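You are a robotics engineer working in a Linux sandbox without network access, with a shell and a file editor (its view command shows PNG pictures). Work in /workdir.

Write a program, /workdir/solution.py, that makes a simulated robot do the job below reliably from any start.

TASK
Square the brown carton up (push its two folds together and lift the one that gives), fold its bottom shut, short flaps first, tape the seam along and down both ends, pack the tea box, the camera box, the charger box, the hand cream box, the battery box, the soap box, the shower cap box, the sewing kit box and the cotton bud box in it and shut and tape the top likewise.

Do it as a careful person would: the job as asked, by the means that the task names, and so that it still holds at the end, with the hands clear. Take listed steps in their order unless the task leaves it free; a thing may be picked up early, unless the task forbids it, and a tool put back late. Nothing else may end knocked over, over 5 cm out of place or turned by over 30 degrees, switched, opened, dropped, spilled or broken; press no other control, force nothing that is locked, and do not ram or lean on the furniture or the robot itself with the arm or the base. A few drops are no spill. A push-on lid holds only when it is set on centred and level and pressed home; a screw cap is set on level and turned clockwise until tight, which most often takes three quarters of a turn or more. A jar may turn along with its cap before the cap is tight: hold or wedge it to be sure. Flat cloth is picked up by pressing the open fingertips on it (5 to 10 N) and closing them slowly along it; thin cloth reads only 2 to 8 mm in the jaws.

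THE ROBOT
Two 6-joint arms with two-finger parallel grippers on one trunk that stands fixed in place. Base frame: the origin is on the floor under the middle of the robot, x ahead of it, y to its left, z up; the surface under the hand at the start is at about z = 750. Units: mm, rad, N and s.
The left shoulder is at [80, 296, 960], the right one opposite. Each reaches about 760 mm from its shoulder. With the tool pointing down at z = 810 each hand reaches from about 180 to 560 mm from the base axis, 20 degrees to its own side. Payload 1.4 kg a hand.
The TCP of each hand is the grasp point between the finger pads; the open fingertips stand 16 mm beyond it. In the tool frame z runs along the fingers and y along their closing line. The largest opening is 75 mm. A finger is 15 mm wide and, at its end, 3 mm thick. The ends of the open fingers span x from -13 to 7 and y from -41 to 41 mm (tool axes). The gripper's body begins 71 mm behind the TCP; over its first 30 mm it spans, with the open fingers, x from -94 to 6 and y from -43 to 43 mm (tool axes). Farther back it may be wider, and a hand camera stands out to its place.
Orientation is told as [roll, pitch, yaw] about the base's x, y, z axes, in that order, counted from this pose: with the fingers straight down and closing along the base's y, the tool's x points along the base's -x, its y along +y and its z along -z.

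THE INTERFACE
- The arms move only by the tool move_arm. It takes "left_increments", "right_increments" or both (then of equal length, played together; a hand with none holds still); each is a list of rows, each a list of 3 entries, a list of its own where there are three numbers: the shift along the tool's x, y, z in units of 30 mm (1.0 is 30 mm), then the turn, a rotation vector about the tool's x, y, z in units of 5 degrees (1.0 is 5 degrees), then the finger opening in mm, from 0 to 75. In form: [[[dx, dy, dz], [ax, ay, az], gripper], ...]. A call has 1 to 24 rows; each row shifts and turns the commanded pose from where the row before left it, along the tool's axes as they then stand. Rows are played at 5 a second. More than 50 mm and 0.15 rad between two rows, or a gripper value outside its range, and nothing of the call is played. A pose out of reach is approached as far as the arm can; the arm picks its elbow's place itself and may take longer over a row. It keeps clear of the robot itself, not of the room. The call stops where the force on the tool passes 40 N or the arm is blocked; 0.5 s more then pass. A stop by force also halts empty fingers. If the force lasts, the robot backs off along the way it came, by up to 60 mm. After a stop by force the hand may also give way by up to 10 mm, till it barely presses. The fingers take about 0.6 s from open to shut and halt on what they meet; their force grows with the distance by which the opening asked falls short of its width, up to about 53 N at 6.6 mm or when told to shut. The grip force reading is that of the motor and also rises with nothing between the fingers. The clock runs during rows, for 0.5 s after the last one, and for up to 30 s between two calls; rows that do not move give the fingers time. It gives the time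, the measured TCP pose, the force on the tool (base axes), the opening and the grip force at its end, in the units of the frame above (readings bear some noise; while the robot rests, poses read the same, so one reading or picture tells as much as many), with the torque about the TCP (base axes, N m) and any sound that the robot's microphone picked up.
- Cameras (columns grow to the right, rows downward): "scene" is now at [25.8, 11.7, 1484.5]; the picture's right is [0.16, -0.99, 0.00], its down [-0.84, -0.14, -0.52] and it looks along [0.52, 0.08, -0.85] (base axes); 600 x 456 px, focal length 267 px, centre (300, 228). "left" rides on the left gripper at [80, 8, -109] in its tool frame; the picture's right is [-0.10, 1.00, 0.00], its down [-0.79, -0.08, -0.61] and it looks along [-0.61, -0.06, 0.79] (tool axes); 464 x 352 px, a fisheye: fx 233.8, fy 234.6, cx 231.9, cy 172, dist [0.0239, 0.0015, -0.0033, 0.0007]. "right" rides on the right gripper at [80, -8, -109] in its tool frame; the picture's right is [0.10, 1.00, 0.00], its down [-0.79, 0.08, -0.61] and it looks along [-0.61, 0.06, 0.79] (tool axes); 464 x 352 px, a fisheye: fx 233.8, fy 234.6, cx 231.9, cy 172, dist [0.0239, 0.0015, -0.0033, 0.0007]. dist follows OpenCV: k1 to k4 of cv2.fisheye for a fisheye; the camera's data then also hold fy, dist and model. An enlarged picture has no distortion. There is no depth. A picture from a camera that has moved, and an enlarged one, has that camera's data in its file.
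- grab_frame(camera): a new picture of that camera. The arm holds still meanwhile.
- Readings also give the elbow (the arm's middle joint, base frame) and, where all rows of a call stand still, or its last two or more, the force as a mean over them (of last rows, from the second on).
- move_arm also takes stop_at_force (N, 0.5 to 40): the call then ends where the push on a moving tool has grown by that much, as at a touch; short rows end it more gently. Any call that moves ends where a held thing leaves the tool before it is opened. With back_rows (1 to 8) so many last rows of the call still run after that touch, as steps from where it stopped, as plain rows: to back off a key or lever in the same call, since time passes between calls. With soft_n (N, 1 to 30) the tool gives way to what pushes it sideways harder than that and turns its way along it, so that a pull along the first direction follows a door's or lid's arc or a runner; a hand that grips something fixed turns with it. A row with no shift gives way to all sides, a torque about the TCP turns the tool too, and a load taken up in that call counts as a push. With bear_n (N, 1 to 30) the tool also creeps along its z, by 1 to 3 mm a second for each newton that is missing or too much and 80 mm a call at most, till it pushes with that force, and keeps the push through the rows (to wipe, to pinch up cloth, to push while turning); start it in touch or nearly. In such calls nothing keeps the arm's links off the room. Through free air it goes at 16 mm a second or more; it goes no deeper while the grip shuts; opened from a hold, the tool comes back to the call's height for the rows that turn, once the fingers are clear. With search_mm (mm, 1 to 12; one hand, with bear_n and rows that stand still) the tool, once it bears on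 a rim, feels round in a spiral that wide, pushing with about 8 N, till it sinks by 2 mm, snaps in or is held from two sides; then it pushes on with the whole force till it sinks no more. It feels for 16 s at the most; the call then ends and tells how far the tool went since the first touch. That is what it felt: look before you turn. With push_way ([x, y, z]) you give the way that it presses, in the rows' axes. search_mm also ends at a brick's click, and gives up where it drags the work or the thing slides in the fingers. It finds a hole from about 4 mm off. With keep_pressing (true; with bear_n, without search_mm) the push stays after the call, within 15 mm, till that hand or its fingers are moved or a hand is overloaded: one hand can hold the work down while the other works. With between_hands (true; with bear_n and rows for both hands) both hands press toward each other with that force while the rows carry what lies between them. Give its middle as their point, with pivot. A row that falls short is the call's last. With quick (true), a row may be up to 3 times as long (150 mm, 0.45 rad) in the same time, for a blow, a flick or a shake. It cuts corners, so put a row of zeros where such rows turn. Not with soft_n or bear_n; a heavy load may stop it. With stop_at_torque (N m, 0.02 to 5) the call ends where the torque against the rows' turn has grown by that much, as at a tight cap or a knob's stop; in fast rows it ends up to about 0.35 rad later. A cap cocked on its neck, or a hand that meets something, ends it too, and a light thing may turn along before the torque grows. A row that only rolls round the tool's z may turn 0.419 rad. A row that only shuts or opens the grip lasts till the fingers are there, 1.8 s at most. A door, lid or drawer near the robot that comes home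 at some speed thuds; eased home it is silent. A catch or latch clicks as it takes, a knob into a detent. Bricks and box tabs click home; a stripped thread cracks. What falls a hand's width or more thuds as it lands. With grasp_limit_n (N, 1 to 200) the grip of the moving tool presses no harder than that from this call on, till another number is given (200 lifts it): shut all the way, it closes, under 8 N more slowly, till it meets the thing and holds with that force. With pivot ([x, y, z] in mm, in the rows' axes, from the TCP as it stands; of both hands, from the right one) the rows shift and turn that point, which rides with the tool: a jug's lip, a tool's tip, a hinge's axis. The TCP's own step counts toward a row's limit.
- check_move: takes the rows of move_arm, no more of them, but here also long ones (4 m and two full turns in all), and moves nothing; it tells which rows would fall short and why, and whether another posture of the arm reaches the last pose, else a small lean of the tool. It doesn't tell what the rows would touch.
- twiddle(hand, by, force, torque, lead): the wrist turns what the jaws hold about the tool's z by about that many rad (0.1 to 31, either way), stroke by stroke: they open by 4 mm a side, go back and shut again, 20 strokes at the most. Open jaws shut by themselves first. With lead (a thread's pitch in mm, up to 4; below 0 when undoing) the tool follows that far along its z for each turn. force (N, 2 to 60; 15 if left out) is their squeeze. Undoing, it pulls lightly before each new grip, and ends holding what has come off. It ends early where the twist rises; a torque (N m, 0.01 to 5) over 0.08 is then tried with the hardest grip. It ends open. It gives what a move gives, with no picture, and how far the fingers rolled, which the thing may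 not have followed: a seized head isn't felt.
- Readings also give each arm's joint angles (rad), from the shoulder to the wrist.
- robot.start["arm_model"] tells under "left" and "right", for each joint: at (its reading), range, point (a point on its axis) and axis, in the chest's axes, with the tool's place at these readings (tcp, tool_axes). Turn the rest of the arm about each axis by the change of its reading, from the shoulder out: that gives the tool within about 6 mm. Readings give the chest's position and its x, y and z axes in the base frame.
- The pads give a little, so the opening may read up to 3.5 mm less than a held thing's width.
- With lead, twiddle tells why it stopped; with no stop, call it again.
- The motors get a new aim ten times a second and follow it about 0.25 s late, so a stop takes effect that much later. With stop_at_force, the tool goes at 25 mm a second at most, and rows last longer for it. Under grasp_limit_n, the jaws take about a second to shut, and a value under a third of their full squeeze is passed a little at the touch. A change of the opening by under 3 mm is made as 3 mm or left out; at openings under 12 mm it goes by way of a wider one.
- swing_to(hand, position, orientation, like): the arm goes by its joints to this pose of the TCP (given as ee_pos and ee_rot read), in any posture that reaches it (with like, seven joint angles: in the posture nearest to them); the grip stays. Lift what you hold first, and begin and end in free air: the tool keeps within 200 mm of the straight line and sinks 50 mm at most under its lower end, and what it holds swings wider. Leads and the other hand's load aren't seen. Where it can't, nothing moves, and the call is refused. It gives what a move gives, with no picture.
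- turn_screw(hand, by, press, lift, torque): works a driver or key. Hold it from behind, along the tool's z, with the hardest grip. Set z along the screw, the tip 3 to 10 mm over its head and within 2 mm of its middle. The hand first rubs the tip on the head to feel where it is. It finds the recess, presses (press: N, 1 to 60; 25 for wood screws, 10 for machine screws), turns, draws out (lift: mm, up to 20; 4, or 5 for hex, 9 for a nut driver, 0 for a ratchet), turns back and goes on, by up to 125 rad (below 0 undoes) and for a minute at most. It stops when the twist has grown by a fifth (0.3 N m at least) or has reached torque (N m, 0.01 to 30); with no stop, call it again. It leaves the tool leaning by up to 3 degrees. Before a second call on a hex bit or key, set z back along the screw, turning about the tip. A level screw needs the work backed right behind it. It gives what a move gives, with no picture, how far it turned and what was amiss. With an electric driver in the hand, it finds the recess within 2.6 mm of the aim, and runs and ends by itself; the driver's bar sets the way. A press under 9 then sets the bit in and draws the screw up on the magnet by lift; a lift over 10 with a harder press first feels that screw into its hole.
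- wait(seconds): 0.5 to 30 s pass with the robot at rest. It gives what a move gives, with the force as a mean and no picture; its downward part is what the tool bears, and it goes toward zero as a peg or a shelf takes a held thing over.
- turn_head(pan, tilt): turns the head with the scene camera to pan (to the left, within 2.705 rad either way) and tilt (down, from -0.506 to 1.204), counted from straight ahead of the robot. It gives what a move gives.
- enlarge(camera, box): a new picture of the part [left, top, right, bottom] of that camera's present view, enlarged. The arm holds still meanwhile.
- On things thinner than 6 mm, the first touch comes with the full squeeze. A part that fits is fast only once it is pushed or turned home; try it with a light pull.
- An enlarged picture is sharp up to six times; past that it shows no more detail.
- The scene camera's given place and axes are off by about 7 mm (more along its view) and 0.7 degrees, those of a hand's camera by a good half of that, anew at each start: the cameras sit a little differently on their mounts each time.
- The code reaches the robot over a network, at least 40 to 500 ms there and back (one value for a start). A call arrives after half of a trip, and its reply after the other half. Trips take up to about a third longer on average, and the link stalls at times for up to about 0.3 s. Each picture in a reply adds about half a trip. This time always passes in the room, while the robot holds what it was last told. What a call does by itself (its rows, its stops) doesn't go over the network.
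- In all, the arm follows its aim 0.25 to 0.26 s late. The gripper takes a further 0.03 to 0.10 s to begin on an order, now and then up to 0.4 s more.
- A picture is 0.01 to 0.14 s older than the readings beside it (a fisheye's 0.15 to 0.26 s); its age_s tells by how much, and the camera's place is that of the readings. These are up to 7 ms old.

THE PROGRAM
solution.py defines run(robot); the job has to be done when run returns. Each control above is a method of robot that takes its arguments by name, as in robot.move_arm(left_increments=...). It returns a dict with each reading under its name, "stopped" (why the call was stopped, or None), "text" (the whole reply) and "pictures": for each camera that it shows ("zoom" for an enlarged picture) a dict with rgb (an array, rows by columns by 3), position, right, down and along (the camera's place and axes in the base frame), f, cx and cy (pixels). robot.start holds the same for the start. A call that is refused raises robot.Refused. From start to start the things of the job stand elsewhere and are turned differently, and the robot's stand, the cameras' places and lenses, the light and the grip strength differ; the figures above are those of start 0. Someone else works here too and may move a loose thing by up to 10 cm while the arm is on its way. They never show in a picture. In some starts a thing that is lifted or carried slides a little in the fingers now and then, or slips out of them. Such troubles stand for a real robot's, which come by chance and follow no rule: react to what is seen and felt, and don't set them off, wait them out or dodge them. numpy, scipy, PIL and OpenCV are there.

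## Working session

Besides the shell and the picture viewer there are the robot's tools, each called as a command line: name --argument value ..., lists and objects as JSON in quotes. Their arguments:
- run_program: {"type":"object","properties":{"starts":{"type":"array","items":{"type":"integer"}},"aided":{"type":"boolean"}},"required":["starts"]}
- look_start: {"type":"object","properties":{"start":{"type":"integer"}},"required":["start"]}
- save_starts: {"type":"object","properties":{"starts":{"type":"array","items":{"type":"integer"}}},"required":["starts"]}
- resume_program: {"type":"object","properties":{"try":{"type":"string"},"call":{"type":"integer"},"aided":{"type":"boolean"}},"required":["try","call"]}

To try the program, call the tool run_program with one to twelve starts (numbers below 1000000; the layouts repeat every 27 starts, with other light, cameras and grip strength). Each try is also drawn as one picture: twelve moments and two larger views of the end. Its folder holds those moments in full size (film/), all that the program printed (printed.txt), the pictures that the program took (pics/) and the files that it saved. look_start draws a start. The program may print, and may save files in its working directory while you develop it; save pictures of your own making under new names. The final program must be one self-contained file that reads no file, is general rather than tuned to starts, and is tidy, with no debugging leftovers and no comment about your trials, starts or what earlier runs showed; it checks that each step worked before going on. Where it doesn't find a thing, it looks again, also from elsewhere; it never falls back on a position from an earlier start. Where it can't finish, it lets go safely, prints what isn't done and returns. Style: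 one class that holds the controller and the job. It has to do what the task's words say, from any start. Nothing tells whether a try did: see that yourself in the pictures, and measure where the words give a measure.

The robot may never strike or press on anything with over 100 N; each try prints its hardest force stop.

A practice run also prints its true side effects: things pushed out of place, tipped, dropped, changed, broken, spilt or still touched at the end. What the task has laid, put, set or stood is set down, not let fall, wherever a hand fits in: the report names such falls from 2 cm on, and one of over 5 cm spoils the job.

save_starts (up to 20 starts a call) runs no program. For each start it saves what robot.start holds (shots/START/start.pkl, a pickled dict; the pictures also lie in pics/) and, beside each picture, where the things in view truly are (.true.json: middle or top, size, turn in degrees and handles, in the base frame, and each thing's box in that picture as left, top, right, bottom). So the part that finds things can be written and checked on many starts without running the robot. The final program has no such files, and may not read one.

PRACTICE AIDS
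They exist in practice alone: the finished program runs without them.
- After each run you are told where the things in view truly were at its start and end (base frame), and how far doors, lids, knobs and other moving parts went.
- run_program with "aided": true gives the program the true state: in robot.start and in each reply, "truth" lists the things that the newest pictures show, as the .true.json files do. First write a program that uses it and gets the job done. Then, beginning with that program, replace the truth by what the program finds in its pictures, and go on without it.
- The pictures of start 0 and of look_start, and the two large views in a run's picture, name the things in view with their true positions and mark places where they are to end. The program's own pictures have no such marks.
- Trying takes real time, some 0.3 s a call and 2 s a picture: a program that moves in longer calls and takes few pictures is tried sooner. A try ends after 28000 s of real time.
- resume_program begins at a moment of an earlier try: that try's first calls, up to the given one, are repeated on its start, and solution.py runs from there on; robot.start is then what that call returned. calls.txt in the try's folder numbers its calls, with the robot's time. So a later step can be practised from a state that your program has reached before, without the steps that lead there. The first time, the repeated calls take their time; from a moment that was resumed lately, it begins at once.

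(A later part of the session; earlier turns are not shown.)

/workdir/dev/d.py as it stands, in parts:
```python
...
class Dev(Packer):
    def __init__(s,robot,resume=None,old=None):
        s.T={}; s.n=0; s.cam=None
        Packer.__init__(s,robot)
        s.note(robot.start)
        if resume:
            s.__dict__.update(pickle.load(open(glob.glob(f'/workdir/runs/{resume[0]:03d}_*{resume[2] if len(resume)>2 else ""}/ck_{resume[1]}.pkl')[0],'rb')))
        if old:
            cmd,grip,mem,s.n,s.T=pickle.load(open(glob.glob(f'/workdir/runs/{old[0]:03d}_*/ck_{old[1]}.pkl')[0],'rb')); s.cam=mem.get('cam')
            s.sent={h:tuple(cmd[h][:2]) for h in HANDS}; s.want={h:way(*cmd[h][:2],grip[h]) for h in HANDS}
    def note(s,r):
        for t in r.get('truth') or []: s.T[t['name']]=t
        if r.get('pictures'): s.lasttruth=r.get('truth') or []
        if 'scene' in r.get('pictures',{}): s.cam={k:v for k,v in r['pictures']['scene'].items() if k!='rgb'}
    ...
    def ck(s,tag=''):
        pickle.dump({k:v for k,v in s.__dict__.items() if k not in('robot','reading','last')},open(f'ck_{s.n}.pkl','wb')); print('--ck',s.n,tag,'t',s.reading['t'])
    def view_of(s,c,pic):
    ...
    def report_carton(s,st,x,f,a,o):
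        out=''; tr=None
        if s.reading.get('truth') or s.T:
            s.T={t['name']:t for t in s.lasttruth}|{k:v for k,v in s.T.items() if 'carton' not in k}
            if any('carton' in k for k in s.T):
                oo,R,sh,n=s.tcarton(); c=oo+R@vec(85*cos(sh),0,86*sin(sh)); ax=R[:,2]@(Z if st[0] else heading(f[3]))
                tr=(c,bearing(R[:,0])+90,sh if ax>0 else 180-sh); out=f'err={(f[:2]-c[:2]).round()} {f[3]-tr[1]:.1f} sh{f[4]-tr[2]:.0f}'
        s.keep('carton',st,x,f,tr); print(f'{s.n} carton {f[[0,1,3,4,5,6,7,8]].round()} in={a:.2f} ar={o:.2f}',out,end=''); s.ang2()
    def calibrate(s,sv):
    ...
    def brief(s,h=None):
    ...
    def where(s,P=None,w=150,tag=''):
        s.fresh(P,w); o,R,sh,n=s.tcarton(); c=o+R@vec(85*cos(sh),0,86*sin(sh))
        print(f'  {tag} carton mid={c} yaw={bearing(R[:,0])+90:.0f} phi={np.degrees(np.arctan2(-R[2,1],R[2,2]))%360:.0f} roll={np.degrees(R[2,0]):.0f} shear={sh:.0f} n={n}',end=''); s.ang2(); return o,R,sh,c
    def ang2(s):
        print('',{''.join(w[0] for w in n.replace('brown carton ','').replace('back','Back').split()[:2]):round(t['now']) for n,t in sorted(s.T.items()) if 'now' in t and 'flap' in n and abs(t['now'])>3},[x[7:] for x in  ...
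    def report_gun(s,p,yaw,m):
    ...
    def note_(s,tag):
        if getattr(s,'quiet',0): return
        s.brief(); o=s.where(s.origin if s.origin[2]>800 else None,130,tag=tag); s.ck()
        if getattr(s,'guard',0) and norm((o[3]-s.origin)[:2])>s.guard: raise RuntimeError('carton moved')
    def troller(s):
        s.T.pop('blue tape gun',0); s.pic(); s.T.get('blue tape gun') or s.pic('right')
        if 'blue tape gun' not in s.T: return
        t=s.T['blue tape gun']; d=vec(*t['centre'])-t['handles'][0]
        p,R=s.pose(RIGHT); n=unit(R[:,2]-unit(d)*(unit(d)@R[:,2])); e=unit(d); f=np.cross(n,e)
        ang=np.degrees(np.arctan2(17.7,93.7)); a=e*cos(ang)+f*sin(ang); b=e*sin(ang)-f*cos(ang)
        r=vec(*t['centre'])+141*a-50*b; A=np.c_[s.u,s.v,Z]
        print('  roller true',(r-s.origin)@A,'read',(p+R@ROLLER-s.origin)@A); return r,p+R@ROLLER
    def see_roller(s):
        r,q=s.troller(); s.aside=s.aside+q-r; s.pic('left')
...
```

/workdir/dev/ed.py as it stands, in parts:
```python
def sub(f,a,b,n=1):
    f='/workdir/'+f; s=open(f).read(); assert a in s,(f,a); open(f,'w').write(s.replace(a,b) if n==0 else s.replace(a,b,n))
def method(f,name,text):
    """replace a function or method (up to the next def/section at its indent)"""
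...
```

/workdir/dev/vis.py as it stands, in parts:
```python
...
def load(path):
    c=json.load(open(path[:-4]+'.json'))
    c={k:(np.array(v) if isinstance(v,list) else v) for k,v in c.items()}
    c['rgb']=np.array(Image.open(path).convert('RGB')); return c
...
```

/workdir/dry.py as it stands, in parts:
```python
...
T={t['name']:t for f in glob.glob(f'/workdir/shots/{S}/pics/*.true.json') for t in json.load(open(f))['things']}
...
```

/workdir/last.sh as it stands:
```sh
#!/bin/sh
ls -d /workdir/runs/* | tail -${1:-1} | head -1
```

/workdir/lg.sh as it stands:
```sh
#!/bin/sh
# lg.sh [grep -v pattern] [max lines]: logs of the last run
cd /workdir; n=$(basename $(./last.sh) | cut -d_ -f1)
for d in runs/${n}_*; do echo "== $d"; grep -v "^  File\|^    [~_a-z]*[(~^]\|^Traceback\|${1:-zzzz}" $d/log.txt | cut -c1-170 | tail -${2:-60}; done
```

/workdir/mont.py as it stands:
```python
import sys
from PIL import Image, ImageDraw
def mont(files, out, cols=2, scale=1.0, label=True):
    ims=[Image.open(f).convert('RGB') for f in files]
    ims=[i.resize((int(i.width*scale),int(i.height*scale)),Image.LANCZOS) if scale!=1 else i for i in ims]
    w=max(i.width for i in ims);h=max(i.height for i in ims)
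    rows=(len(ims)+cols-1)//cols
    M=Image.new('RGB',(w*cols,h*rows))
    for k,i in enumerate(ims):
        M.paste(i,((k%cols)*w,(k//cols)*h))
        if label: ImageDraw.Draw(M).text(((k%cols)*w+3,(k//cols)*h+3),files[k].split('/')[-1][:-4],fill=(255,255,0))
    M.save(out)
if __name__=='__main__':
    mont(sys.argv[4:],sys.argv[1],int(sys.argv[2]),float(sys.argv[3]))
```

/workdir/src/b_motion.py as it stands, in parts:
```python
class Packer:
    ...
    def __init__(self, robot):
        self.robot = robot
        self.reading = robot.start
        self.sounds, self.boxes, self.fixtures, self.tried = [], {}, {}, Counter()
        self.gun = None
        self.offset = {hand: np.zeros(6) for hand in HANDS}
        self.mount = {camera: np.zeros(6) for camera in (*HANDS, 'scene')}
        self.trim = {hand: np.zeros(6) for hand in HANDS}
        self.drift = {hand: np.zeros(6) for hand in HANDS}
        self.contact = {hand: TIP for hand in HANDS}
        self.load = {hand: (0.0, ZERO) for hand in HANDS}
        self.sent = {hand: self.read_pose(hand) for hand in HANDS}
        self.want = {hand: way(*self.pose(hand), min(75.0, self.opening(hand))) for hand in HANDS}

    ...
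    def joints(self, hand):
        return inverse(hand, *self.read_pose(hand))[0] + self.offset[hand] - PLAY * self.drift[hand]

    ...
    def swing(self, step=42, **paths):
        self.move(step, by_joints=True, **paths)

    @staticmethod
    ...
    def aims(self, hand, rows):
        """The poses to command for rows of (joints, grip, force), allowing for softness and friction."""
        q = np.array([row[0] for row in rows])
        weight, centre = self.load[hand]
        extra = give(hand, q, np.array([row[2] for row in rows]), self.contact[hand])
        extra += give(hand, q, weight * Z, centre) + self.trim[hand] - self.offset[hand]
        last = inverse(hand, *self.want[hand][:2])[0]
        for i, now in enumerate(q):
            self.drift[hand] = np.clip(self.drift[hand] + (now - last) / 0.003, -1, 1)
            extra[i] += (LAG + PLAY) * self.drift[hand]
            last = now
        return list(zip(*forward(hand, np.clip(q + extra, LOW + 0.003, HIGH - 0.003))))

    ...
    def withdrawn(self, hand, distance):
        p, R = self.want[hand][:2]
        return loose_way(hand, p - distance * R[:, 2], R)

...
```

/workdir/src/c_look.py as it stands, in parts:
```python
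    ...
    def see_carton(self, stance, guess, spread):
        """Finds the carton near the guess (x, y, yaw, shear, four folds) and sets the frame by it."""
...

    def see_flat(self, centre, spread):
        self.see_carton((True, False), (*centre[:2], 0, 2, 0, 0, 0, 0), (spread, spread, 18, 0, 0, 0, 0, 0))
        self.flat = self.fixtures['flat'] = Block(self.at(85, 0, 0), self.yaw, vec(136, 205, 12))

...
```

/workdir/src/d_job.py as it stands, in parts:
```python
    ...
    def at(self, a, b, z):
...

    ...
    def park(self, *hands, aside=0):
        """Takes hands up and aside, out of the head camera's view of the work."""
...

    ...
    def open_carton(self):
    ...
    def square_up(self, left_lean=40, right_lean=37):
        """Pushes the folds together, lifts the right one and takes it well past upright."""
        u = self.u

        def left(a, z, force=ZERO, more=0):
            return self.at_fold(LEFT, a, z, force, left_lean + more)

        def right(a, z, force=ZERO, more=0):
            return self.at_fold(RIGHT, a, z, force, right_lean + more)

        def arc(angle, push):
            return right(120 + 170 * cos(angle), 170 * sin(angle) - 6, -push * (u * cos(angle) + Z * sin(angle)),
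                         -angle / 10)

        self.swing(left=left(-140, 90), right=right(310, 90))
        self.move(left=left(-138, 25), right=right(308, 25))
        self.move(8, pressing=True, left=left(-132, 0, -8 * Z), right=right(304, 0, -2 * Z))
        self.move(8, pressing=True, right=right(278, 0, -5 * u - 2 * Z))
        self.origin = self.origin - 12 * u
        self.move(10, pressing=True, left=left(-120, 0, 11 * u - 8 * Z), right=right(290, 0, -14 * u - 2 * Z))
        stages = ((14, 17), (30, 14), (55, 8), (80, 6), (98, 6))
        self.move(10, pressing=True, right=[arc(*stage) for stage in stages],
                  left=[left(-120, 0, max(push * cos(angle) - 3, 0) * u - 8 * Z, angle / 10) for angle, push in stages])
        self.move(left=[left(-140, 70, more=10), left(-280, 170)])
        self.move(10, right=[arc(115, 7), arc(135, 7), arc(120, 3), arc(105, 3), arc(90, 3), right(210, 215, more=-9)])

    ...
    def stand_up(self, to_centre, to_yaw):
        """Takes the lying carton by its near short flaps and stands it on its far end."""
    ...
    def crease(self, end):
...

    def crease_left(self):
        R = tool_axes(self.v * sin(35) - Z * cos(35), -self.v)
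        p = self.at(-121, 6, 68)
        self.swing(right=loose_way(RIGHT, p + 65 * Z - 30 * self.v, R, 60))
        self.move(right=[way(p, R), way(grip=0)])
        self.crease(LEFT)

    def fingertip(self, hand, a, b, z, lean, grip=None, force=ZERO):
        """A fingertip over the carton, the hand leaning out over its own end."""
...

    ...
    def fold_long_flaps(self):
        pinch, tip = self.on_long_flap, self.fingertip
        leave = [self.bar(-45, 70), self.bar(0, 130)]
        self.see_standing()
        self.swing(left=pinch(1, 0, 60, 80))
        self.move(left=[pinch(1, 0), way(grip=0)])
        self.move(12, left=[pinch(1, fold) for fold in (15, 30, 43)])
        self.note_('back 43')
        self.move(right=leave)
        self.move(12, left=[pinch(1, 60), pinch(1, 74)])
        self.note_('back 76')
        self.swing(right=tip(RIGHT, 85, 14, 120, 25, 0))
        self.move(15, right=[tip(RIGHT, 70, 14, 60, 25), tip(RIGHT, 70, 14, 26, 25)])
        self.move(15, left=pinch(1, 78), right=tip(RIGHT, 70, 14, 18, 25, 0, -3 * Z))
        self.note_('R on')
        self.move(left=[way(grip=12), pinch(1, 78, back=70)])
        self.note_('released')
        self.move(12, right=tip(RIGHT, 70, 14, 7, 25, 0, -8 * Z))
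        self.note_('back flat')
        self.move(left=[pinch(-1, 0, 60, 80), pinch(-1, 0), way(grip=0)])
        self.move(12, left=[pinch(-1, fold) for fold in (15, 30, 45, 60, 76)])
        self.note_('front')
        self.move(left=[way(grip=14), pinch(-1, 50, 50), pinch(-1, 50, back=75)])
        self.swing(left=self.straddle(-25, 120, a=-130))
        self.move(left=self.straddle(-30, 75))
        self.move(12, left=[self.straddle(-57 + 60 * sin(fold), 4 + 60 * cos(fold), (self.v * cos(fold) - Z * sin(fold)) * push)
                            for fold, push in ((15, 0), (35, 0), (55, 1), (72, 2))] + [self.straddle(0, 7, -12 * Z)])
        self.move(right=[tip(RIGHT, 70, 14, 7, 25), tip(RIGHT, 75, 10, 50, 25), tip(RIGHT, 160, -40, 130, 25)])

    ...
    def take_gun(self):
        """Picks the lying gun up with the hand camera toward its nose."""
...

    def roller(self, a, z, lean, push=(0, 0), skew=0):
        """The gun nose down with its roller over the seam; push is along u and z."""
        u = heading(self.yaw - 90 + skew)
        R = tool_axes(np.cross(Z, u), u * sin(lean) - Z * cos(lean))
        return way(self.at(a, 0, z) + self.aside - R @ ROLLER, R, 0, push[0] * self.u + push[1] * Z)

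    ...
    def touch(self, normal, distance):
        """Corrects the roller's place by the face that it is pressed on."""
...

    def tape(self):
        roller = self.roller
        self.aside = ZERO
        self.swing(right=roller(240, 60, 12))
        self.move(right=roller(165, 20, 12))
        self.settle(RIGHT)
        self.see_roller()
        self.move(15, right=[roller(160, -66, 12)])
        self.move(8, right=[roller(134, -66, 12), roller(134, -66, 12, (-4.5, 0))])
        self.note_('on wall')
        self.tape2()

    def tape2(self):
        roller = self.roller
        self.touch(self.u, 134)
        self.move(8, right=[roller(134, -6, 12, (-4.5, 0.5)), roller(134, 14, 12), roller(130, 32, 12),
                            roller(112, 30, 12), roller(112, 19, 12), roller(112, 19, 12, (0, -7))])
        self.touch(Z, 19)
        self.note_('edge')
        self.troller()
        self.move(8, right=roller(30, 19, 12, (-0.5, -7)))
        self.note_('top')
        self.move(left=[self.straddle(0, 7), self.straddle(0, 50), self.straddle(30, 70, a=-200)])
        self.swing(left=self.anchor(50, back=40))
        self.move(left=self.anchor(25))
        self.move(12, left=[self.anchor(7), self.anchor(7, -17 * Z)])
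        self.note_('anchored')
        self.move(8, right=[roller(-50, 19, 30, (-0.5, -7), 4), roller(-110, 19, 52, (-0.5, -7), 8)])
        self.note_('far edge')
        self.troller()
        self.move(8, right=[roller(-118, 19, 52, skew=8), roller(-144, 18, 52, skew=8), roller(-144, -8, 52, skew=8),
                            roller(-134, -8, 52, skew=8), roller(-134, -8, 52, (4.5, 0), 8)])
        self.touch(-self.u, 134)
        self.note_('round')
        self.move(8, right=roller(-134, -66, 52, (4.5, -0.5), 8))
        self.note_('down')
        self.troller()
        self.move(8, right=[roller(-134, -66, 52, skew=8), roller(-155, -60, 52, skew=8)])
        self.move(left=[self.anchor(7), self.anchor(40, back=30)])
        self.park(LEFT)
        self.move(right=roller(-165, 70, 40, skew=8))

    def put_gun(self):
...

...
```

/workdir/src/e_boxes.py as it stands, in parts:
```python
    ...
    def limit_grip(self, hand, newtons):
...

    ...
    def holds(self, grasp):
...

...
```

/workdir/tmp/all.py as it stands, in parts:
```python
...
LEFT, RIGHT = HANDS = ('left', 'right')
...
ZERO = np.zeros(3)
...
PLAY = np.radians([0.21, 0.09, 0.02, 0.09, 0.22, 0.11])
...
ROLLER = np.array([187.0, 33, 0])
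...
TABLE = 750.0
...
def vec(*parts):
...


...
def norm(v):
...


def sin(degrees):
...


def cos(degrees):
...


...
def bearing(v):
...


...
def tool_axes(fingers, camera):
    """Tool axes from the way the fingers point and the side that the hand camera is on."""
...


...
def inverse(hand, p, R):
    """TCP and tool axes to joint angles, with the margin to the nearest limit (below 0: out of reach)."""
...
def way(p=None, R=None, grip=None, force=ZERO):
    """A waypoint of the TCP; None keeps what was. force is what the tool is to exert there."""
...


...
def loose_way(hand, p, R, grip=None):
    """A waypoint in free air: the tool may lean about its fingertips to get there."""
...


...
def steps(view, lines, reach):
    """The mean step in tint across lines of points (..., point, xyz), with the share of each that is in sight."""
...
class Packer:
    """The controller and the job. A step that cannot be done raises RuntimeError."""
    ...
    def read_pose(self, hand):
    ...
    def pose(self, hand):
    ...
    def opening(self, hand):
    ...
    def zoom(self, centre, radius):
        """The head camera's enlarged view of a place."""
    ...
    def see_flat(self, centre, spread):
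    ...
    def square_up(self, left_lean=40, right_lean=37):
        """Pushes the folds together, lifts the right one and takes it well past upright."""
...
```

```bash
cd /workdir; ./lg.sh 'grasp c=\|    err\|^cal\|^sight'
```

```text
== runs/099_start0
7 carton [ 389. -121.   11.    2.    0.    0.   -0.    0.] in=0.98 ar=0.04 err=[-3.  0.] -0.5 sh1 {} []
8 carton [ 389. -121.   11.    2.    0.    0.   -0.    0.] in=0.98 ar=0.04 err=[-3.  0.] -0.5 sh1 {} []
world [-2.1  0.5  0.1]
27 carton [ 386. -120.   12.    2.   -0.    0.    0.    0.] in=0.97 ar=0.03 err=[-5.  1.] 0.1 sh1 {} []
--ck 27 stock t 40.8
30 gun [ 504. -384.] 4 m=0.83 err=[-1.  3.] 1 tilt=0
32 gun [ 510. -387.] 4 m=0.78 err=[5. 0.] 1 tilt=0
40 gun [ 406. -584.] 30 m=0.83 err=[3. 3.] 1 tilt=0
--ck 41 gun t 63.1
TEXT 71 left hand out of reach, approached as far as the arm can: row 1 (row 1: the arm would meet the robot's body; short by 8.0 mm and 0.0 rad)
111 carton [ 386. -120.   12.    2.   -0.    0.    0.    0.] in=0.93 ar=0.01 err=[-5.  1.] 0.2 sh1 {} []
127 carton [ 386. -120.   12.    2.   -0.    0.    0.    0.] in=0.93 ar=0.00 err=[-5.  1.] 0.2 sh1 {} []
--ck 182 cleared t 261.0
185 carton [ 386. -121.   12.    2.   -0.    0.    0.    0.] in=0.96 ar=0.00 err=[-5.  0.] 0.2 sh1 {} []
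191 carton [ 468. -156.   -6.    2.    0.    0.    0.    0.] in=0.96 ar=0.00 err=[-6.  1.] 0.4 sh1 {} []
196 carton [ 492. -162.   -4.    2.    0.    0.    0.    0.] in=0.96 ar=0.00 err=[-6.  0.] 0.4 sh1 {} []
201 carton [ 494. -159.   -2.    2.    0.    0.    0.    0.] in=0.96 ar=0.00 err=[-6.  1.] 0.4 sh1 {} []
213 carton [ 490. -119.   -1.   66.   -0.    0.   -0.    0.] in=0.97 ar=0.11 err=[-3.  0.] -0.6 sh-1 {} []
--ck 213 lying t 327.6
== runs/099_start12
7 carton [ 388. -217.   -4.    2.    0.    0.    0.    0.] in=0.95 ar=0.01 err=[5. 6.] 0.7 sh1 {} []
8 carton [ 388. -217.   -4.    2.    0.   -0.    0.   -0.] in=0.95 ar=0.01 err=[6. 6.] 0.8 sh1 {} []
world [-3.   2.5  0.1]
27 carton [ 378. -221.   -4.    2.    0.    0.    0.   -0.] in=0.96 ar=0.00 err=[-4.  2.] 0.7 sh1 {} []
--ck 27 stock t 49.4
30 gun [ 472. -535.] -15 m=0.78 None
32 gun [ 472. -539.] -14 m=0.83 err=[-2. -2.] 2 tilt=0
41 gun [ 355. -644.] 21 m=0.83 err=[-6. -2.] 1 tilt=0
--ck 42 gun t 76.1
67 batte l pull c=12 pitch=56 at=[609. -64. 764.] d=[1. 0. 2.],-5 sc=2.2 true=[-2.  3.  2.],-0 tilt=0
79 carton [ 378. -220.   -4.    2.    0.    0.    0.   -0.] in=0.93 ar=0.00 err=[-4.  2.] 0.7 sh1 {} []
128 cotto l pull c=18 pitch=48 at=[ 627. -159.  761.] d=[5. 2. 5.],0 sc=1.9 true=[2. 4. 5.],0 tilt=0
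139 carton [ 380. -222.   -5.    2.   -0.    0.    0.    0.] in=0.96 ar=0.00 err=[-2.  1.] -0.2 sh1 {} []
--ck 155 cleared t 275.6
158 carton [ 378. -221.   -4.    2.    0.    0.    0.    0.] in=0.96 ar=0.00 err=[-4.  2.] 0.7 sh1 {} []
164 carton [ 475. -217.   -5.    2.    0.    0.    0.   -0.] in=0.95 ar=0.00 err=[-4.  2.] 0.6 sh1 {} []
169 carton [ 495. -215.   -2.    2.    0.    0.    0.   -0.] in=0.95 ar=0.00 err=[-4.  2.] 0.7 sh0 {} []
181 carton [ 494. -175.   -1.   69.   -0.    0.   -0.   -0.] in=0.97 ar=0.14 err=[-1.  3.] -0.0 sh-1 {} []
--ck 181 lying t 339.4
== runs/099_start2
7 carton [ 517. -216.    7.    2.    0.    0.    0.    0.] in=0.94 ar=0.06 err=[ 7. -0.] 0.1 sh0 {} []
8 carton [ 518. -216.    7.    2.    0.    0.    0.    0.] in=0.95 ar=0.06 err=[ 8. -1.] 0.2 sh0 {} []
world [-4.3  0.3  0.1]
27 carton [ 506. -215.    8.    2.    0.    0.    0.    0.] in=0.96 ar=0.06 err=[-5.  0.] 0.5 sh0 {} []
--ck 27 stock t 40.9
30 gun [ 533. -521.] 20 m=0.72 err=[-8. -2.] 1 tilt=0
32 gun [ 534. -523.] 21 m=0.81 err=[-7. -4.] 2 tilt=0
43 gun [ 346. -645.] 20 m=0.83 err=[-10.  -4.] 1 tilt=0
--ck 44 gun t 65.8
98 cotto r pull c=12 pitch=56 at=[ 726. -288.  761.] d=[ 1. -4. -2.],-0 sc=1.7 true=[-5. -3. -2.],-0 tilt=0
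110 carton [ 501. -214.    7.    2.    0.    0.    0.   -0.] in=0.96 ar=0.00 err=[-4. -0.] 0.3 sh0 {} []
113 showe r pull c=12 pitch=56 at=[688. -30. 762.] d=[ 1. -1. -1.],-1 sc=1.6 true=[-4. -1. -1.],-2 tilt=0
124 carton [ 499. -215.    7.    2.    0.    0.    0.   -0.] in=0.96 ar=0.00 err=[-4. -0.] 0.4 sh0 {} []
127 batte r pull c=15 pitch=56 at=[ 692. -160.  764.] d=[ 1. -3. -3.],1 sc=2.4 true=[-3. -2. -3.],-0 tilt=0
137 carton [ 485. -218.    7.    2.   -0.    0.    0.   -0.] in=0.96 ar=0.00 err=[-5.  0.] 0.4 sh0 {} []
188 carton [ 485. -218.    7.    2.    0.    0.    0.   -0.] in=0.95 ar=0.00 err=[-5.  0.] 0.5 sh0 {} []
193 showe l pull c=22 pitch=48 at=[660. -41. 762.] d=[ 2. -2. -0.],-1 sc=1.7 true=[-2. -1. -0.],-1 tilt=0
206 carton [ 485. -218.    7.    2.    0.    0.    0.   -0.] in=0.95 ar=0.01 err=[-5.  0.] 0.5 sh0 {} []
--ck 266 cleared t 369.6
269 carton [ 485. -218.    7.    2.    0.    0.    0.   -0.] in=0.95 ar=0.00 err=[-4. -0.] 0.5 sh1 {} []
274 carton [ 494. -211.   -4.    2.    0.    0.    0.   -0.] in=0.95 ar=0.00 err=[-5.  1.] 0.8 sh1 {} []
279 carton [ 495. -213.   -2.    2.    0.    0.    0.   -0.] in=0.95 ar=0.00 err=[-5.  1.] 0.6 sh1 {} []
STOP 285 stopped in row 3 (left hand): the force on the tool passed its limit at 40 N (the readings are from after the 
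292 carton [ 496. -219.    3.   -3.    0.   -0.   -0.    0.] in=0.97 ar=0.00 err=[-6.  1.] 1.6 sh-4 {} []
293 carton [ 497. -219.    3.    2.    0.    0.    0.    0.] in=0.95 ar=0.00 err=[-5.  1.] 1.0 sh1 {} []
STOP 298 stopped in row 3 (left hand): the force on the tool passed its limit at 40 N (the readings are from after the 
STOP 299 stopped in row 1 (left hand): the force on the tool passed its limit at 40 N (the readings are from after the 
STOP 300 stopped in row 1 (left hand): the force on the tool passed its limit at 40 N (the readings are from after the 
308 carton [ 497. -231.    7.   -3.   -0.    0.   -0.    0.] in=0.97 ar=0.00 err=[-6.  2.] 1.4 sh-4 {} []
309 carton [ 499. -233.    6.    2.    0.    0.    0.   -0.] in=0.95 ar=0.00 err=[-4.  0.] 0.4 sh1 {} []
314 carton [ 499. -213.   -2.    2.    0.    0.    0.    0.] in=0.95 ar=0.00 err=[-5.  1.] 0.9 sh1 {} []
STOP 320 stopped in row 1 (left hand): the force on the tool passed its limit at 40 N (the readings are from after the 
327 carton [ 499. -227.    3.   -3.   -0.   -0.   -0.    0.] in=0.97 ar=0.00 err=[-6.  1.] 1.6 sh-4 {} []
328 carton [ 499. -228.    3.   -3.    0.    0.   -0.    0.] in=0.96 ar=0.00 err=[-6. -0.] 1.5 sh-4 {} []
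329 carton [ 500. -228.    2.    2.    0.    0.    0.   -0.] in=0.95 ar=0.00 err=[-5.  0.] 0.6 sh1 {} []
STOP 334 stopped in row 3 (left hand): the force on the tool passed its limit at 40 N (the readings are from after the 
342 carton [ 502. -246.    7.    1.    0.    0.    0.   -0.] in=0.96 ar=0.00 err=[-4.  1.] 0.8 sh-0 {} []
343 carton [ 502. -247.    7.   -2.    0.    0.   -0.    0.] in=0.97 ar=0.00 err=[-5. -1.] 1.3 sh-3 {} []
344 carton [ 503. -246.    6.    2.   -0.    0.    0.   -0.] in=0.95 ar=0.00 err=[-4.  0.] 0.3 sh1 {} []
349 carton [ 495. -211.   -2.    2.    0.    0.    0.   -0.] in=0.95 ar=0.00 err=[-5.  0.] 0.6 sh1 {} []
361 carton [ 494. -229.    6.   -3.    0.   -0.   -0.    0.] in=0.97 ar=0.00 err=[-6.  2.] 1.5 sh-4 {} []
362 carton [ 494. -232.    5.   -1.    0.    0.    0.    0.] in=0.96 ar=0.00 err=[-5. -1.] 0.9 sh-2 {} []
    _G['run'](robot)
RuntimeError: the carton does not open
== runs/099_start7
7 carton [364. -67.  -3.   2.   0.   0.   0.   0.] in=0.96 ar=0.01 err=[-7.  2.] 0.4 sh1 {} []
8 carton [365. -67.  -3.   2.   0.   0.   0.   0.] in=0.96 ar=0.00 err=[-7.  2.] 0.6 sh1 {} []
world [ 5.6 -1.7  0.1]
27 carton [376. -71.  -4.   2.  -0.   0.  -0.   0.] in=0.97 ar=0.00 err=[ 5. -1.] -0.5 sh1 {} []
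--ck 27 stock t 44.5
30 gun [ 418. -367.] -18 m=0.75 err=[-4. -9.] 1 tilt=0
32 gun [ 420. -364.] -18 m=0.83 err=[-3. -6.] 1 tilt=0
40 gun [ 406. -594.] 30 m=0.82 err=[-6. -6.] 0 tilt=0
--ck 41 gun t 68.3
--ck 92 cleared t 154.4
95 carton [375. -71.  -3.   2.   0.   0.   0.  -0.] in=0.97 ar=0.00 err=[ 3. -1.] 0.5 sh1 {} []
101 carton [ 498. -166.   -2.    2.    0.    0.   -0.    0.] in=0.97 ar=0.00 err=[ 3. -2.] 0.4 sh1 {} []
113 carton [ 507. -133.   -3.   68.   -0.    0.   -0.    0.] in=0.97 ar=0.04 err=[ 5. -2.] -0.5 sh-1 {} []
--ck 113 lying t 200.4
```

```bash
cd /workdir
cat >> dev/d.py <<'E'
    def trace(s,on=True,pics=()):
        """print the tips after every move"""
        s.tr=on
    def move(s,*a,**k):
        Packer.move(s,*a,**k)
        if getattr(s,'tr',0):
            f=sys._getframe(1)
            if f.f_code.co_name=='swing': f=f.f_back
            A=np.c_[s.u,s.v,Z]; o=f'{s.n} {f.f_code.co_name[:9]}'
            for h in HANDS:
                if h in k:
                    p,R=s.pose(h); c,C=s.want[h][:2]; d=p+R@s.contact[h]-s.origin; e=p+R@s.contact[h]-c-C@s.contact[h]
                    o+=' %s %d,%d,%d e%d,%d,%d F%d,%d,%d o%.0f'%(h[0].upper(),*(d@A).round(),*(e@A).round(),*(vec(*s.reading[h+'_wrist_force'])@A).round(),s.opening(h))
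            print(o,*[x[7:] for x in s.sounds]); s.sounds=[]
            if s.tr==2: s.zoom(s.origin,260)
E
cat > dev/e1.py <<'E'
def run(robot):
    s=Dev(robot,(99,266,'t2')); s.n=279; s.sent={h:s.read_pose(h) for h in HANDS}; s.want={h:way(*s.pose(h),0) for h in HANDS}
    s.see_flat(vec(495,-213),20); s.tr=2; s.square_up()
E
sed -n 280,290p runs/099_start2/calls.txt | cut -c1-200
```

```text
280 397.9 s move_arm
281 399.1 s move_arm
282 400.5 s move_arm
283 401.9 s move_arm
284 403.1 s move_arm
285 404.1 s move_arm
286 408.7 s move_arm
287 411.1 s move_arm
288 413.7 s move_arm
289 418.3 s move_arm
290 422.5 s move_arm
```

resume_program --try "099_start2" --call 279 --aided true

```text
start 2: the program ran to its end; ended at 423 s after 19 calls; force stops 0; side effects: none; picture: runs/100_start2/film.png
truly, at the start (base frame, mm): tea box middle [472.0, 274.0, 773.0], turned 117.0 degrees; brown carton inside top [455.0, -137.0, 838.0], turned -83.0 degrees; camera box middle [668.0, 70.0, 772.0], turned 149.0 degrees; charger box middle [589.0, 296.0, 767.0], turned -136.0 degrees; hand cream box middle [507.0, 61.0, 768.0], turned 39.0 degrees; battery box middle [697.0, -161.0, 764.0], turned -80.0 degrees; soap box middle [404.0, 134.0, 762.0], turned -99.0 degrees; shower cap box middle [693.0, -30.0, 762.0], turned 91.0 degrees; sewing kit box middle [715.0, 159.0, 760.0], turned 148.0 degrees; brown carton left bottom flap middle [406.0, -108.0, 759.0], turned to 0.0 degrees (shut 90.0, open 0.0); brown carton front bottom flap middle [406.0, -143.0, 752.0], turned to 0.0 degrees (shut 90.0, open 0.0); brown carton left wall middle [495.0, -96.0, 759.0], turned to 2.0 degrees (shut 90.0, open 0.0); brown carton back bottom flap middle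 [428.0, -311.0, 762.0], turned to 0.0 degrees (shut 90.0, open 0.0); brown carton back wall middle [521.0, -300.0, 762.0], turned to 178.0 degrees (shut 90.0, open 0.0); brown carton left top flap middle [584.0, -85.0, 759.0], turned to 0.0 degrees (shut 90.0, open 0.0); brown carton front top flap middle [592.0, -119.0, 752.0], turned to 0.0 degrees (shut 90.0, open 0.0)
truly, at the end (base frame, mm): brown carton middle [497.0, -158.0, 752.0], turned -92.0 degrees; tea box middle [472.0, 274.0, 773.0], turned 117.0 degrees; brown carton inside top [452.0, -157.0, 838.0], turned -92.0 degrees; camera box middle [667.0, 372.0, 772.0], turned -157.0 degrees; charger box middle [589.0, 296.0, 767.0], turned -136.0 degrees; hand cream box middle [540.0, 370.0, 768.0], turned 9.0 degrees; battery box middle [572.0, 200.0, 764.0], turned -10.0 degrees; soap box middle [404.0, 134.0, 762.0], turned -99.0 degrees; shower cap box middle [665.0, 164.0, 762.0], turned 84.0 degrees; sewing kit box middle [419.0, 373.0, 760.0], turned -171.0 degrees; cotton bud box middle [525.0, 130.0, 761.0], turned -21.0 degrees; brown carton back wall middle [495.0, -220.0, 914.0], turned to 111.3 degrees (shut 90.0, open 0.0); brown carton back bottom flap middle [401.0, -217.0, 914.0], turned to 0.0 degrees (shut 90.0, open 0.0); brown carton right wall middle [493.0, -311.0, 832.0], turned to 68.7 degrees (shut 90.0, open 0.0); brown carton right bottom flap middle [403.0, -308.0, 832.0], turned to -0.0 degrees (shut 90.0, open 0.0); brown carton back top flap middle [589.0, -223.0, 914.0], turned to 0.4 degrees (shut 90.0, open 0.0)
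truly, parts that move: brown carton left bottom flap turns from 90 (shut) to 0 (open) degrees: 0 at the start, 0 to 0.4 on the way, 0.2 at the end; brown carton front bottom flap turns from 90 (shut) to 0 (open) degrees: 0 at the start, 0 to 0 on the way, 0 at the end; brown carton left wall turns from 90 (shut) to 0 (open) degrees: 2 at the start, 2 to 87 on the way, 87 at the end; brown carton back bottom flap turns from 90 (shut) to 0 (open) degrees: 0 at the start, 0 to 0 on the way, 0 at the end; brown carton back wall turns from 90 (shut) to 0 (open) degrees: 178 at the start, 60.7 to 178 on the way, 111.3 at the end; brown carton left top flap turns from 90 (shut) to 0 (open) degrees: 0 at the start, 0 to 0.1 on the way, 0.1 at the end; brown carton front top flap turns from 90 (shut) to 0 (open) degrees: 0 at the start, 0 to 0 on the way, 0 at the end; brown carton back top flap turns from 90 (shut) to 0 (open) degrees: 0 at the start, 0 to 0.4 on the way, 0.4 at the end
```

```bash
cd /workdir && ./lg.sh; python3 mont.py tmp/a.png 3 .8 $(ls $(./last.sh)/pics/*zoom.png | sed -n 3,8p)
```

```text
== runs/100_start2
280 carton [ 495. -213.   -2.    2.    0.    0.    0.   -0.] in=0.96 ar=0.00 err=[-5.  1.] 0.4 sh0 {} []
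281 square_up L -143,-12,97 e0,-2,5 F-2,-5,2 o0 R 322,-11,105 e5,-1,10 F-6,-7,-1 o10
283 square_up L -138,-13,30 e2,-3,3 F0,2,1 o0 R 322,-11,41 e7,-1,11 F2,1,2 o10
285 square_up L -145,-23,-3 e-10,-13,-4 F-5,-6,12 o0 R 316,-13,9 e6,-3,4 F1,-1,2 o10
287 square_up R 265,-23,8 e-19,-13,3 F5,6,-2 o10
289 square_up L -128,-23,0 e-5,-13,-2 F-15,-5,10 o0 R 271,-24,10 e-25,-14,5 F12,5,-2 o11
292 square_up L -127,-14,-2 e-5,-4,-4 F0,1,8 o0 R 120,-18,172 e17,-8,6 F3,2,8 o10
294 square_up L -282,-12,174 e0,-2,2 F1,0,-1 o0
297 square_up R 219,-15,229 e1,-5,10 F-2,-6,-3 o10
```

View /workdir/tmp/a.png

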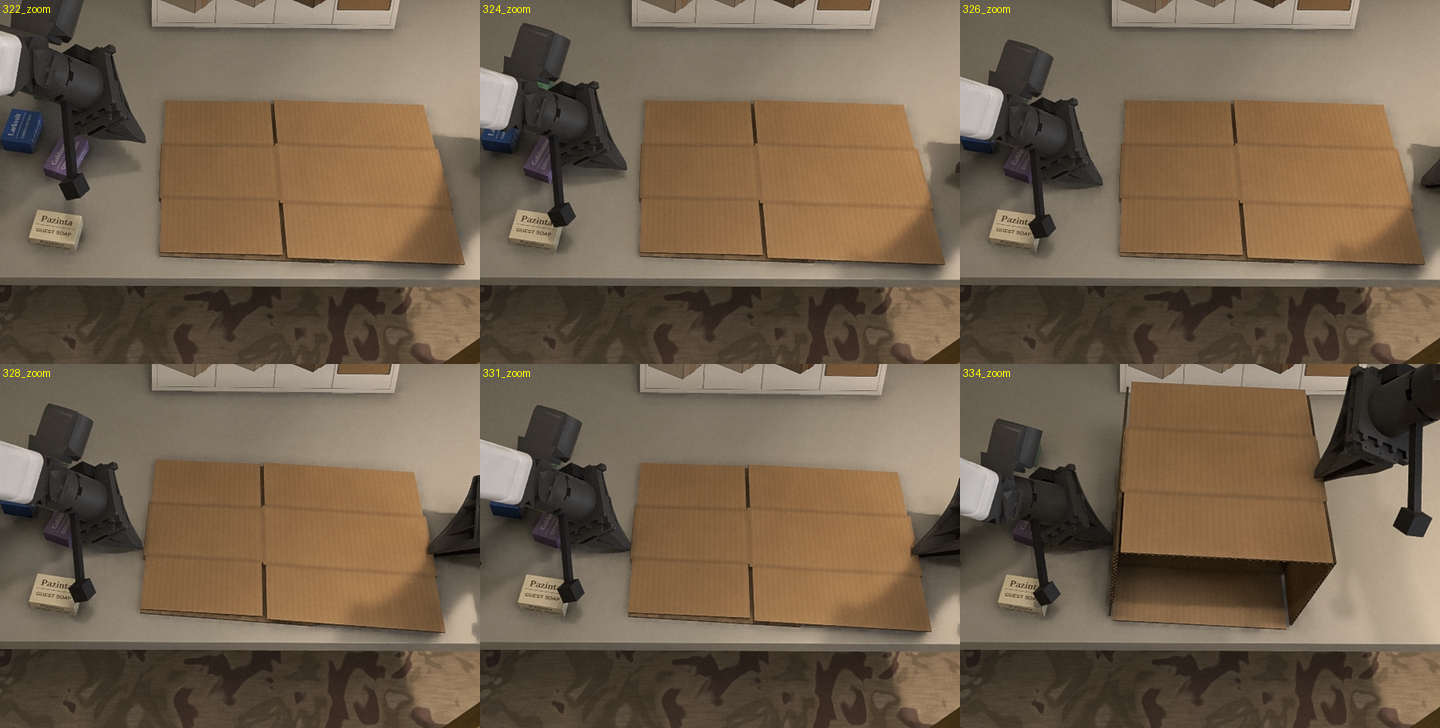

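```bash
cd /workdir && python3 - <<'E'
import sys; sys.path.insert(0,'dev')
from ed import *
sub('src/b_motion.py',"        self.drift = {","        self.felt = {hand: np.zeros(6) for hand in HANDS}\n        self.drift = {")
sub('src/b_motion.py',"[0] + self.offset[hand] - PLAY","[0] + self.offset[hand] + self.felt[hand] - PLAY")
sub('src/b_motion.py',"+ self.trim[hand] - self.offset[hand]","+ self.trim[hand] - self.offset[hand] - self.felt[hand]")
sub('src/b_motion.py','''        self.move(step, by_joints=True, **paths)
''','''        """A longer move through free air, after which what was learnt at the last place no longer holds."""
        for hand in paths:
            self.trim[hand], self.felt[hand] = np.zeros((2, 6))
        self.move(step, by_joints=True, **paths)
''')
method('src/b_motion.py','settle','''
    def miss(self, hand):
        """From where the hand's working point is to where it is wanted."""
        (p, R), (q, Q) = self.pose(hand), self.want[hand][:2]
        return q - p + (Q - R) @ self.contact[hand]

    def settle(self, *hands, tolerance=2.5):
        """Trims the commands of hands in free air until they read where they are wanted."""
        for _ in range(3):
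            off = [hand for hand in hands if norm(self.miss(hand)) > tolerance]
            if not off:
                return
            for hand in off:
                miss = inverse(hand, *self.want[hand][:2])[0] - self.joints(hand)
                self.trim[hand] = np.clip(self.trim[hand] + 0.9 * miss, -0.08, 0.08)
            self.move(**dict.fromkeys(off, way()))

    def feel(self, hand, normal, limit=15):
        """Corrects a hand's readings by the face that it presses on, which is where the hand is wanted."""
        p, R = self.pose(hand)
        shift = normal * np.clip(self.miss(hand) @ normal, -limit, limit)
        self.felt[hand] = self.felt[hand] + inverse(hand, p + shift, R)[0] - inverse(hand, p, R)[0]
''')
import re
for f in ('src/d_job.py','src/e_boxes.py'):
    s=open(f).read(); s=re.sub(r'self\.settle\((\w+), 2\)',r'self.settle(\1)',s); open(f,'w').write(s)
sub('src/d_job.py','''        self.move(8, pressing=True, left=left(-132, 0, -8 * Z), right=right(304, 0, -2 * Z))
''','''        self.settle(*HANDS)
        self.move(8, pressing=True, left=left(-132, 0, -8 * Z), right=right(304, 0, -6 * Z))
        self.feel(RIGHT, Z)
''')
sub('src/d_job.py','''        self.move(8, pressing=True, right=right(278, 0, -5 * u - 2 * Z))''','''        self.move(8, pressing=True, right=[right(304, 0, -2 * Z), right(278, 0, -5 * u - 2 * Z)])''')
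# roller: feel in place of touch/aside
method('src/d_job.py','touch','')
sub('src/d_job.py',' + self.aside - R @ ROLLER',' - R @ ROLLER')
sub('src/d_job.py','        self.aside = ZERO\n','')
sub('src/d_job.py','self.touch(self.u, 134)','self.feel(RIGHT, self.u, 25)')
sub('src/d_job.py','self.touch(Z, 19)','self.feel(RIGHT, Z, 25)')
sub('src/d_job.py','self.touch(-self.u, 134)','self.feel(RIGHT, self.u, 25)')
sub('src/d_job.py','''        self.tape2()

    def tape2(self):
        roller = self.roller
''','')
sub('src/d_job.py','        self.see_roller()\n','        self.troller()\n')
sub('src/c_look.py','''    def see_flat(self''','''    def see_standing(self, folds, doubt, moved=12):
        """Finds the standing carton again; folds and their doubt are those of the left, right, front and back flaps."""
        self.see_carton((False, self.upright), (*self.origin[:2], self.yaw, 90, *folds),
                        (moved, moved, moved / 2.5, 0 if self.upright else 5, *np.broadcast_to(doubt, 4)))

    def see_flat(self''')
sub('src/b_motion.py',"self.gun = None","self.gun, self.upright = None, False")
method('src/d_job.py','crease_left','''
    def crease_short_flaps(self):
        """Bends both short flaps inward, so that they stay leaning. Both hands pinch them at first."""
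        self.move(left=[way(grip=40), self.withdrawn(LEFT, 70)])
        self.swing(left=self.fingertip(LEFT, -230, 20, 130, 50))
        self.crease(RIGHT)
        self.park()
        self.see_standing((0, 22, 0, 0), (4, 10, 3, 3))
        R = tool_axes(self.v * sin(35) - Z * cos(35), -self.v)
        p = self.at(-121, 6, 68)
        self.swing(right=[loose_way(RIGHT, self.at(-121, -24, 160), R, 60), loose_way(RIGHT, p + 65 * Z - 30 * self.v, R, 60)])
        self.move(right=[way(p, R), way(grip=0)])
        self.crease(LEFT)
        self.swing(right=self.fingertip(RIGHT, 0, -20, 160, 20))
        self.park(RIGHT)
        self.see_standing((22, 22, 0, 0), (10, 10, 3, 3))
''')
sub('src/d_job.py','        self.see_standing()\n','        self.see_standing((85, 85, 0, 0), (6, 6, 3, 3))\n')
sub('dev/d.py',"            s.__dict__.update(pickle.load(open(glob.glob(f'/workdir/runs/{resume[0]:03d}_*{resume[2] if len(resume)>2 else \"\"}/ck_{resume[1]}.pkl')[0],'rb')))",
"            s.__dict__.update(pickle.load(open(glob.glob(f'/workdir/runs/{resume[0]:03d}_*{resume[2] if len(resume)>2 else \"\"}/ck_{resume[1]}.pkl')[0],'rb')))")
s=open('dev/d.py').read()
s=s.replace("""        s.note(robot.start)
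""","""        s.note(robot.start)
        if resume=='auto':
            import pickle
            key=(round(robot.start['t'],1),tuple(robot.start['left_ee_pos']),tuple(robot.start['right_ee_pos'])); resume=None
            if 'DRY' in globals(): f=DRYCK
            else: f=max((f for f in glob.glob(f'/workdir/runs/*/ck_*_{key[0]}.pkl') if np.allclose(pickle.load(open(f,'rb'))['key'],key[1]+key[2],atol=1)),key=os.path.getmtime)
            s.__dict__.update(pickle.load(open(f,'rb'))); s.tr=0
""")
s=s.replace("""        pickle.dump({k:v for k,v in s.__dict__.items() if k not in('robot','reading','last')},open(f'ck_{s.n}.pkl','wb'))""","""        s.key=(*s.reading['left_ee_pos'],*s.reading['right_ee_pos']); s.stage=tag
        pickle.dump({k:v for k,v in s.__dict__.items() if k not in('robot','reading','last')},open(f'ck_{s.n}_{round(s.reading["t"],1)}.pkl','wb'))""")
s=s.replace("""        s.brief(); o=s.where(s.origin if s.origin[2]>800 else None,130,tag=tag); s.ck()
        if getattr(s,'guard',0) and norm((o[3]-s.origin)[:2])>s.guard: raise RuntimeError('carton moved')""","""        s.where(s.origin if s.origin[2]>800 else None,130,tag=f'{s.n} {tag}')""")
s=s.replace("""print(f'  {tag} carton mid={c} yaw={bearing(R[:,0])+90:.0f} phi={np.degrees(np.arctan2(-R[2,1],R[2,2]))%360:.0f} roll={np.degrees(R[2,0]):.0f} shear={sh:.0f} n={n}',end='')""","""print(f'  {tag} mid=%d,%d,%d'%tuple(c),f'y{bearing(R[:,0])+90:.0f} phi{np.degrees(np.arctan2(-R[2,1],R[2,2]))%360:.0f} r{np.degrees(R[2,0]):.0f} sh{sh:.0f}',end='')""")
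s=s.replace("""        print('',{''.join(w[0] for w in n.replace('brown carton ','').replace('back','Back').split()[:2]):round(t['now']) for n,t in sorted(s.T.items()) if 'now' in t and 'flap' in n and abs(t['now'])>3},[x[7:] for x in s.sounds]); s.sounds=[]""","""        print('',*[''.join(w[0] for w in n.replace('brown carton ','').replace('back','Back').split()[:2])+str(round(t['now'])) for n,t in sorted(s.T.items()) if 'now' in t and 'flap' in n and abs(t['now'])>3],*[x[7:] for x in s.sounds]); s.sounds=[]""")
s=s.replace("""print(f'{s.n} carton {f[[0,1,3,4,5,6,7,8]].round()} in={a:.2f} ar={o:.2f}',out,end='')""","""print(f'{s.n} carton',*f[[0,1,3,4,5,6,7,8] if sum(abs(f[5:]))>2 else [0,1,3,4]].round().astype(int),f'in={a:.2f} ar={o:.2f}',out,end='')""")
s+='''
def stages(robot,steps,stop=None,trace=(),quiet=()):
    """runs the named steps, from the checkpoint that this try was resumed at"""
    s=Dev(robot,'auto' if robot.start['t']>0 or 'DRYCK' in globals() else None); names=[n for n,_ in steps]
    for n,f in steps[names.index(s.stage)+1 if hasattr(s,'stage') else 0:]:
        s.tr=n in trace; s.quiet=n in quiet; f(s); s.ck(n)
        if n==stop: break
'''
open('dev/d.py','w').write(s)
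E
cat > dev/e1.py <<'E'
WORK=vec(440,-105,TABLE)
def lying(s):
    for h in HANDS: s.limit_grip(h,200)
    Dev.moved=1; s.open_carton()
def stand(s): s.length=270; s.stand_up(WORK,28)
def tape(s): s.take_gun(); s.tape(); s.put_gun()
STEPS=[('stock',Dev.take_stock),('gun',Dev.set_gun_aside),('cleared',Dev.clear_work_area),('lying',lying),('stand',stand),('creased',Dev.crease_short_flaps),
 ('short',Dev.fold_short_flaps),('long',Dev.fold_long_flaps),('taped',tape)]
def run(robot): stages(robot,STEPS,'taped',trace=('stand',))
E
for s in 2 7; do python3 dry.py $s | cut -c1-200; done
```

```text
  lean see_gun 886 right [ 12. -12.  -0.]
han:l0 cam:l3 sew:l10 sho:rP18 sho:r17 sho:l12 bat:r20 bat:l12 129 stand_up L -87,-137,228 e0,0,0 F0,0,1 o75
130 stand_up L -94,-100,86 e0,0,0 F0,0,1 o75
bat:l2 sho:r11 sho:l12 83 stand_up L -87,-137,228 e0,0,0 F0,1,0 o75
84 stand_up L -94,-100,86 e0,0,0 F0,1,0 o75
85 stand_up L -82,-56,239 e0,0,0 F0,1,0 o75
86 stand_up R 168,-106,267 e0,0,0 F0,-1,0 o75
87 stand_up R 156,-10,242 e0,0,0 F0,-1,0 o75
88 stand_up L -84,-40,242 e0,0,0 F0,1,0 o75
89 stand_up L -76,-98,226 e0,0,0 F0,1,0 o75 R 138,16,226 e0,0,0 F0,-1,0 o75
90 relax L -76,-98,226 e0,0,0 F0,1,0 o75 R 138,16,226 e0,0,0 F0,-1,0 o75
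  lean bar 1110 right [-18.   0.   0.]
  tight fold_long_flaps 1143 left 0.0 [375.  55. 942.] [ 35.  18. 164. -88.  69. -79.]
dry okTraceback (most recent call last):
  File "/workdir/dry.py", line 58, in <module>
    run(R()); print('dry ok')
    ~~~^^^^^
  File "dev/e1.py", line 9, in run
    def run(robot): stages(robot,STEPS,'taped',trace=('stand',))
                    ~~~~~~^^^^^^^^^^^^^^^^^^^^^^^^^^^^^^^^^^^^^^
  File "dev/d.py", line 147, in stages
    s.tr=n in trace; s.quiet=n in quiet; f(s); s.ck(n)
                                         ~^^^
  File "dev/e1.py", line 5, in stand
    def stand(s): s.length=270; s.stand_up(WORK,28)
                                ~~~~~~~~~~^^^^^^^^^
  File "tmp/all.py", line 1045, in stand_up
    self.move(15, left=[pinch(LEFT, start, yaw, 10, 15, 0, 0, 0, 85), pinch(LEFT, (start + half) / 2, yaw, 30, 15),
    ~~~~~~~~~^^^^^^^^^^^^^^^^^^^^^^^^^^^^^^^^^^^^^^^^^^^^^^^^^^^^^^^^^^^^^^^^^^^^^^^^^^^^^^^^^^^^^^^^^^^^^^^^^^^^^^
                        pinch(LEFT, half, half_yaw, 50, 15)])
                        ^^^^^^^^^^^^^^^^^^^^^^^^^^^^^^^^^^^^^
  File "dev/d.py", line 131, in move
    Packer.move(s,*a,**k)
    ~~~~~~~~~~~^^^^^^^^^^
  File "tmp/all.py", line 548, in move
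    p, R = forward(hand, self.leg(hand, a, b, 16, by_joints))
                         ~~~~~~~~^^^^^^^^^^^^^^^^^^^^^^^^^^^
  File "tmp/all.py", line 574, in leg
    raise RuntimeError(f'the {hand} hand cannot reach {np.round(b[0])}')
RuntimeError: the left hand cannot reach [ 442.  -21. 1004.]
```

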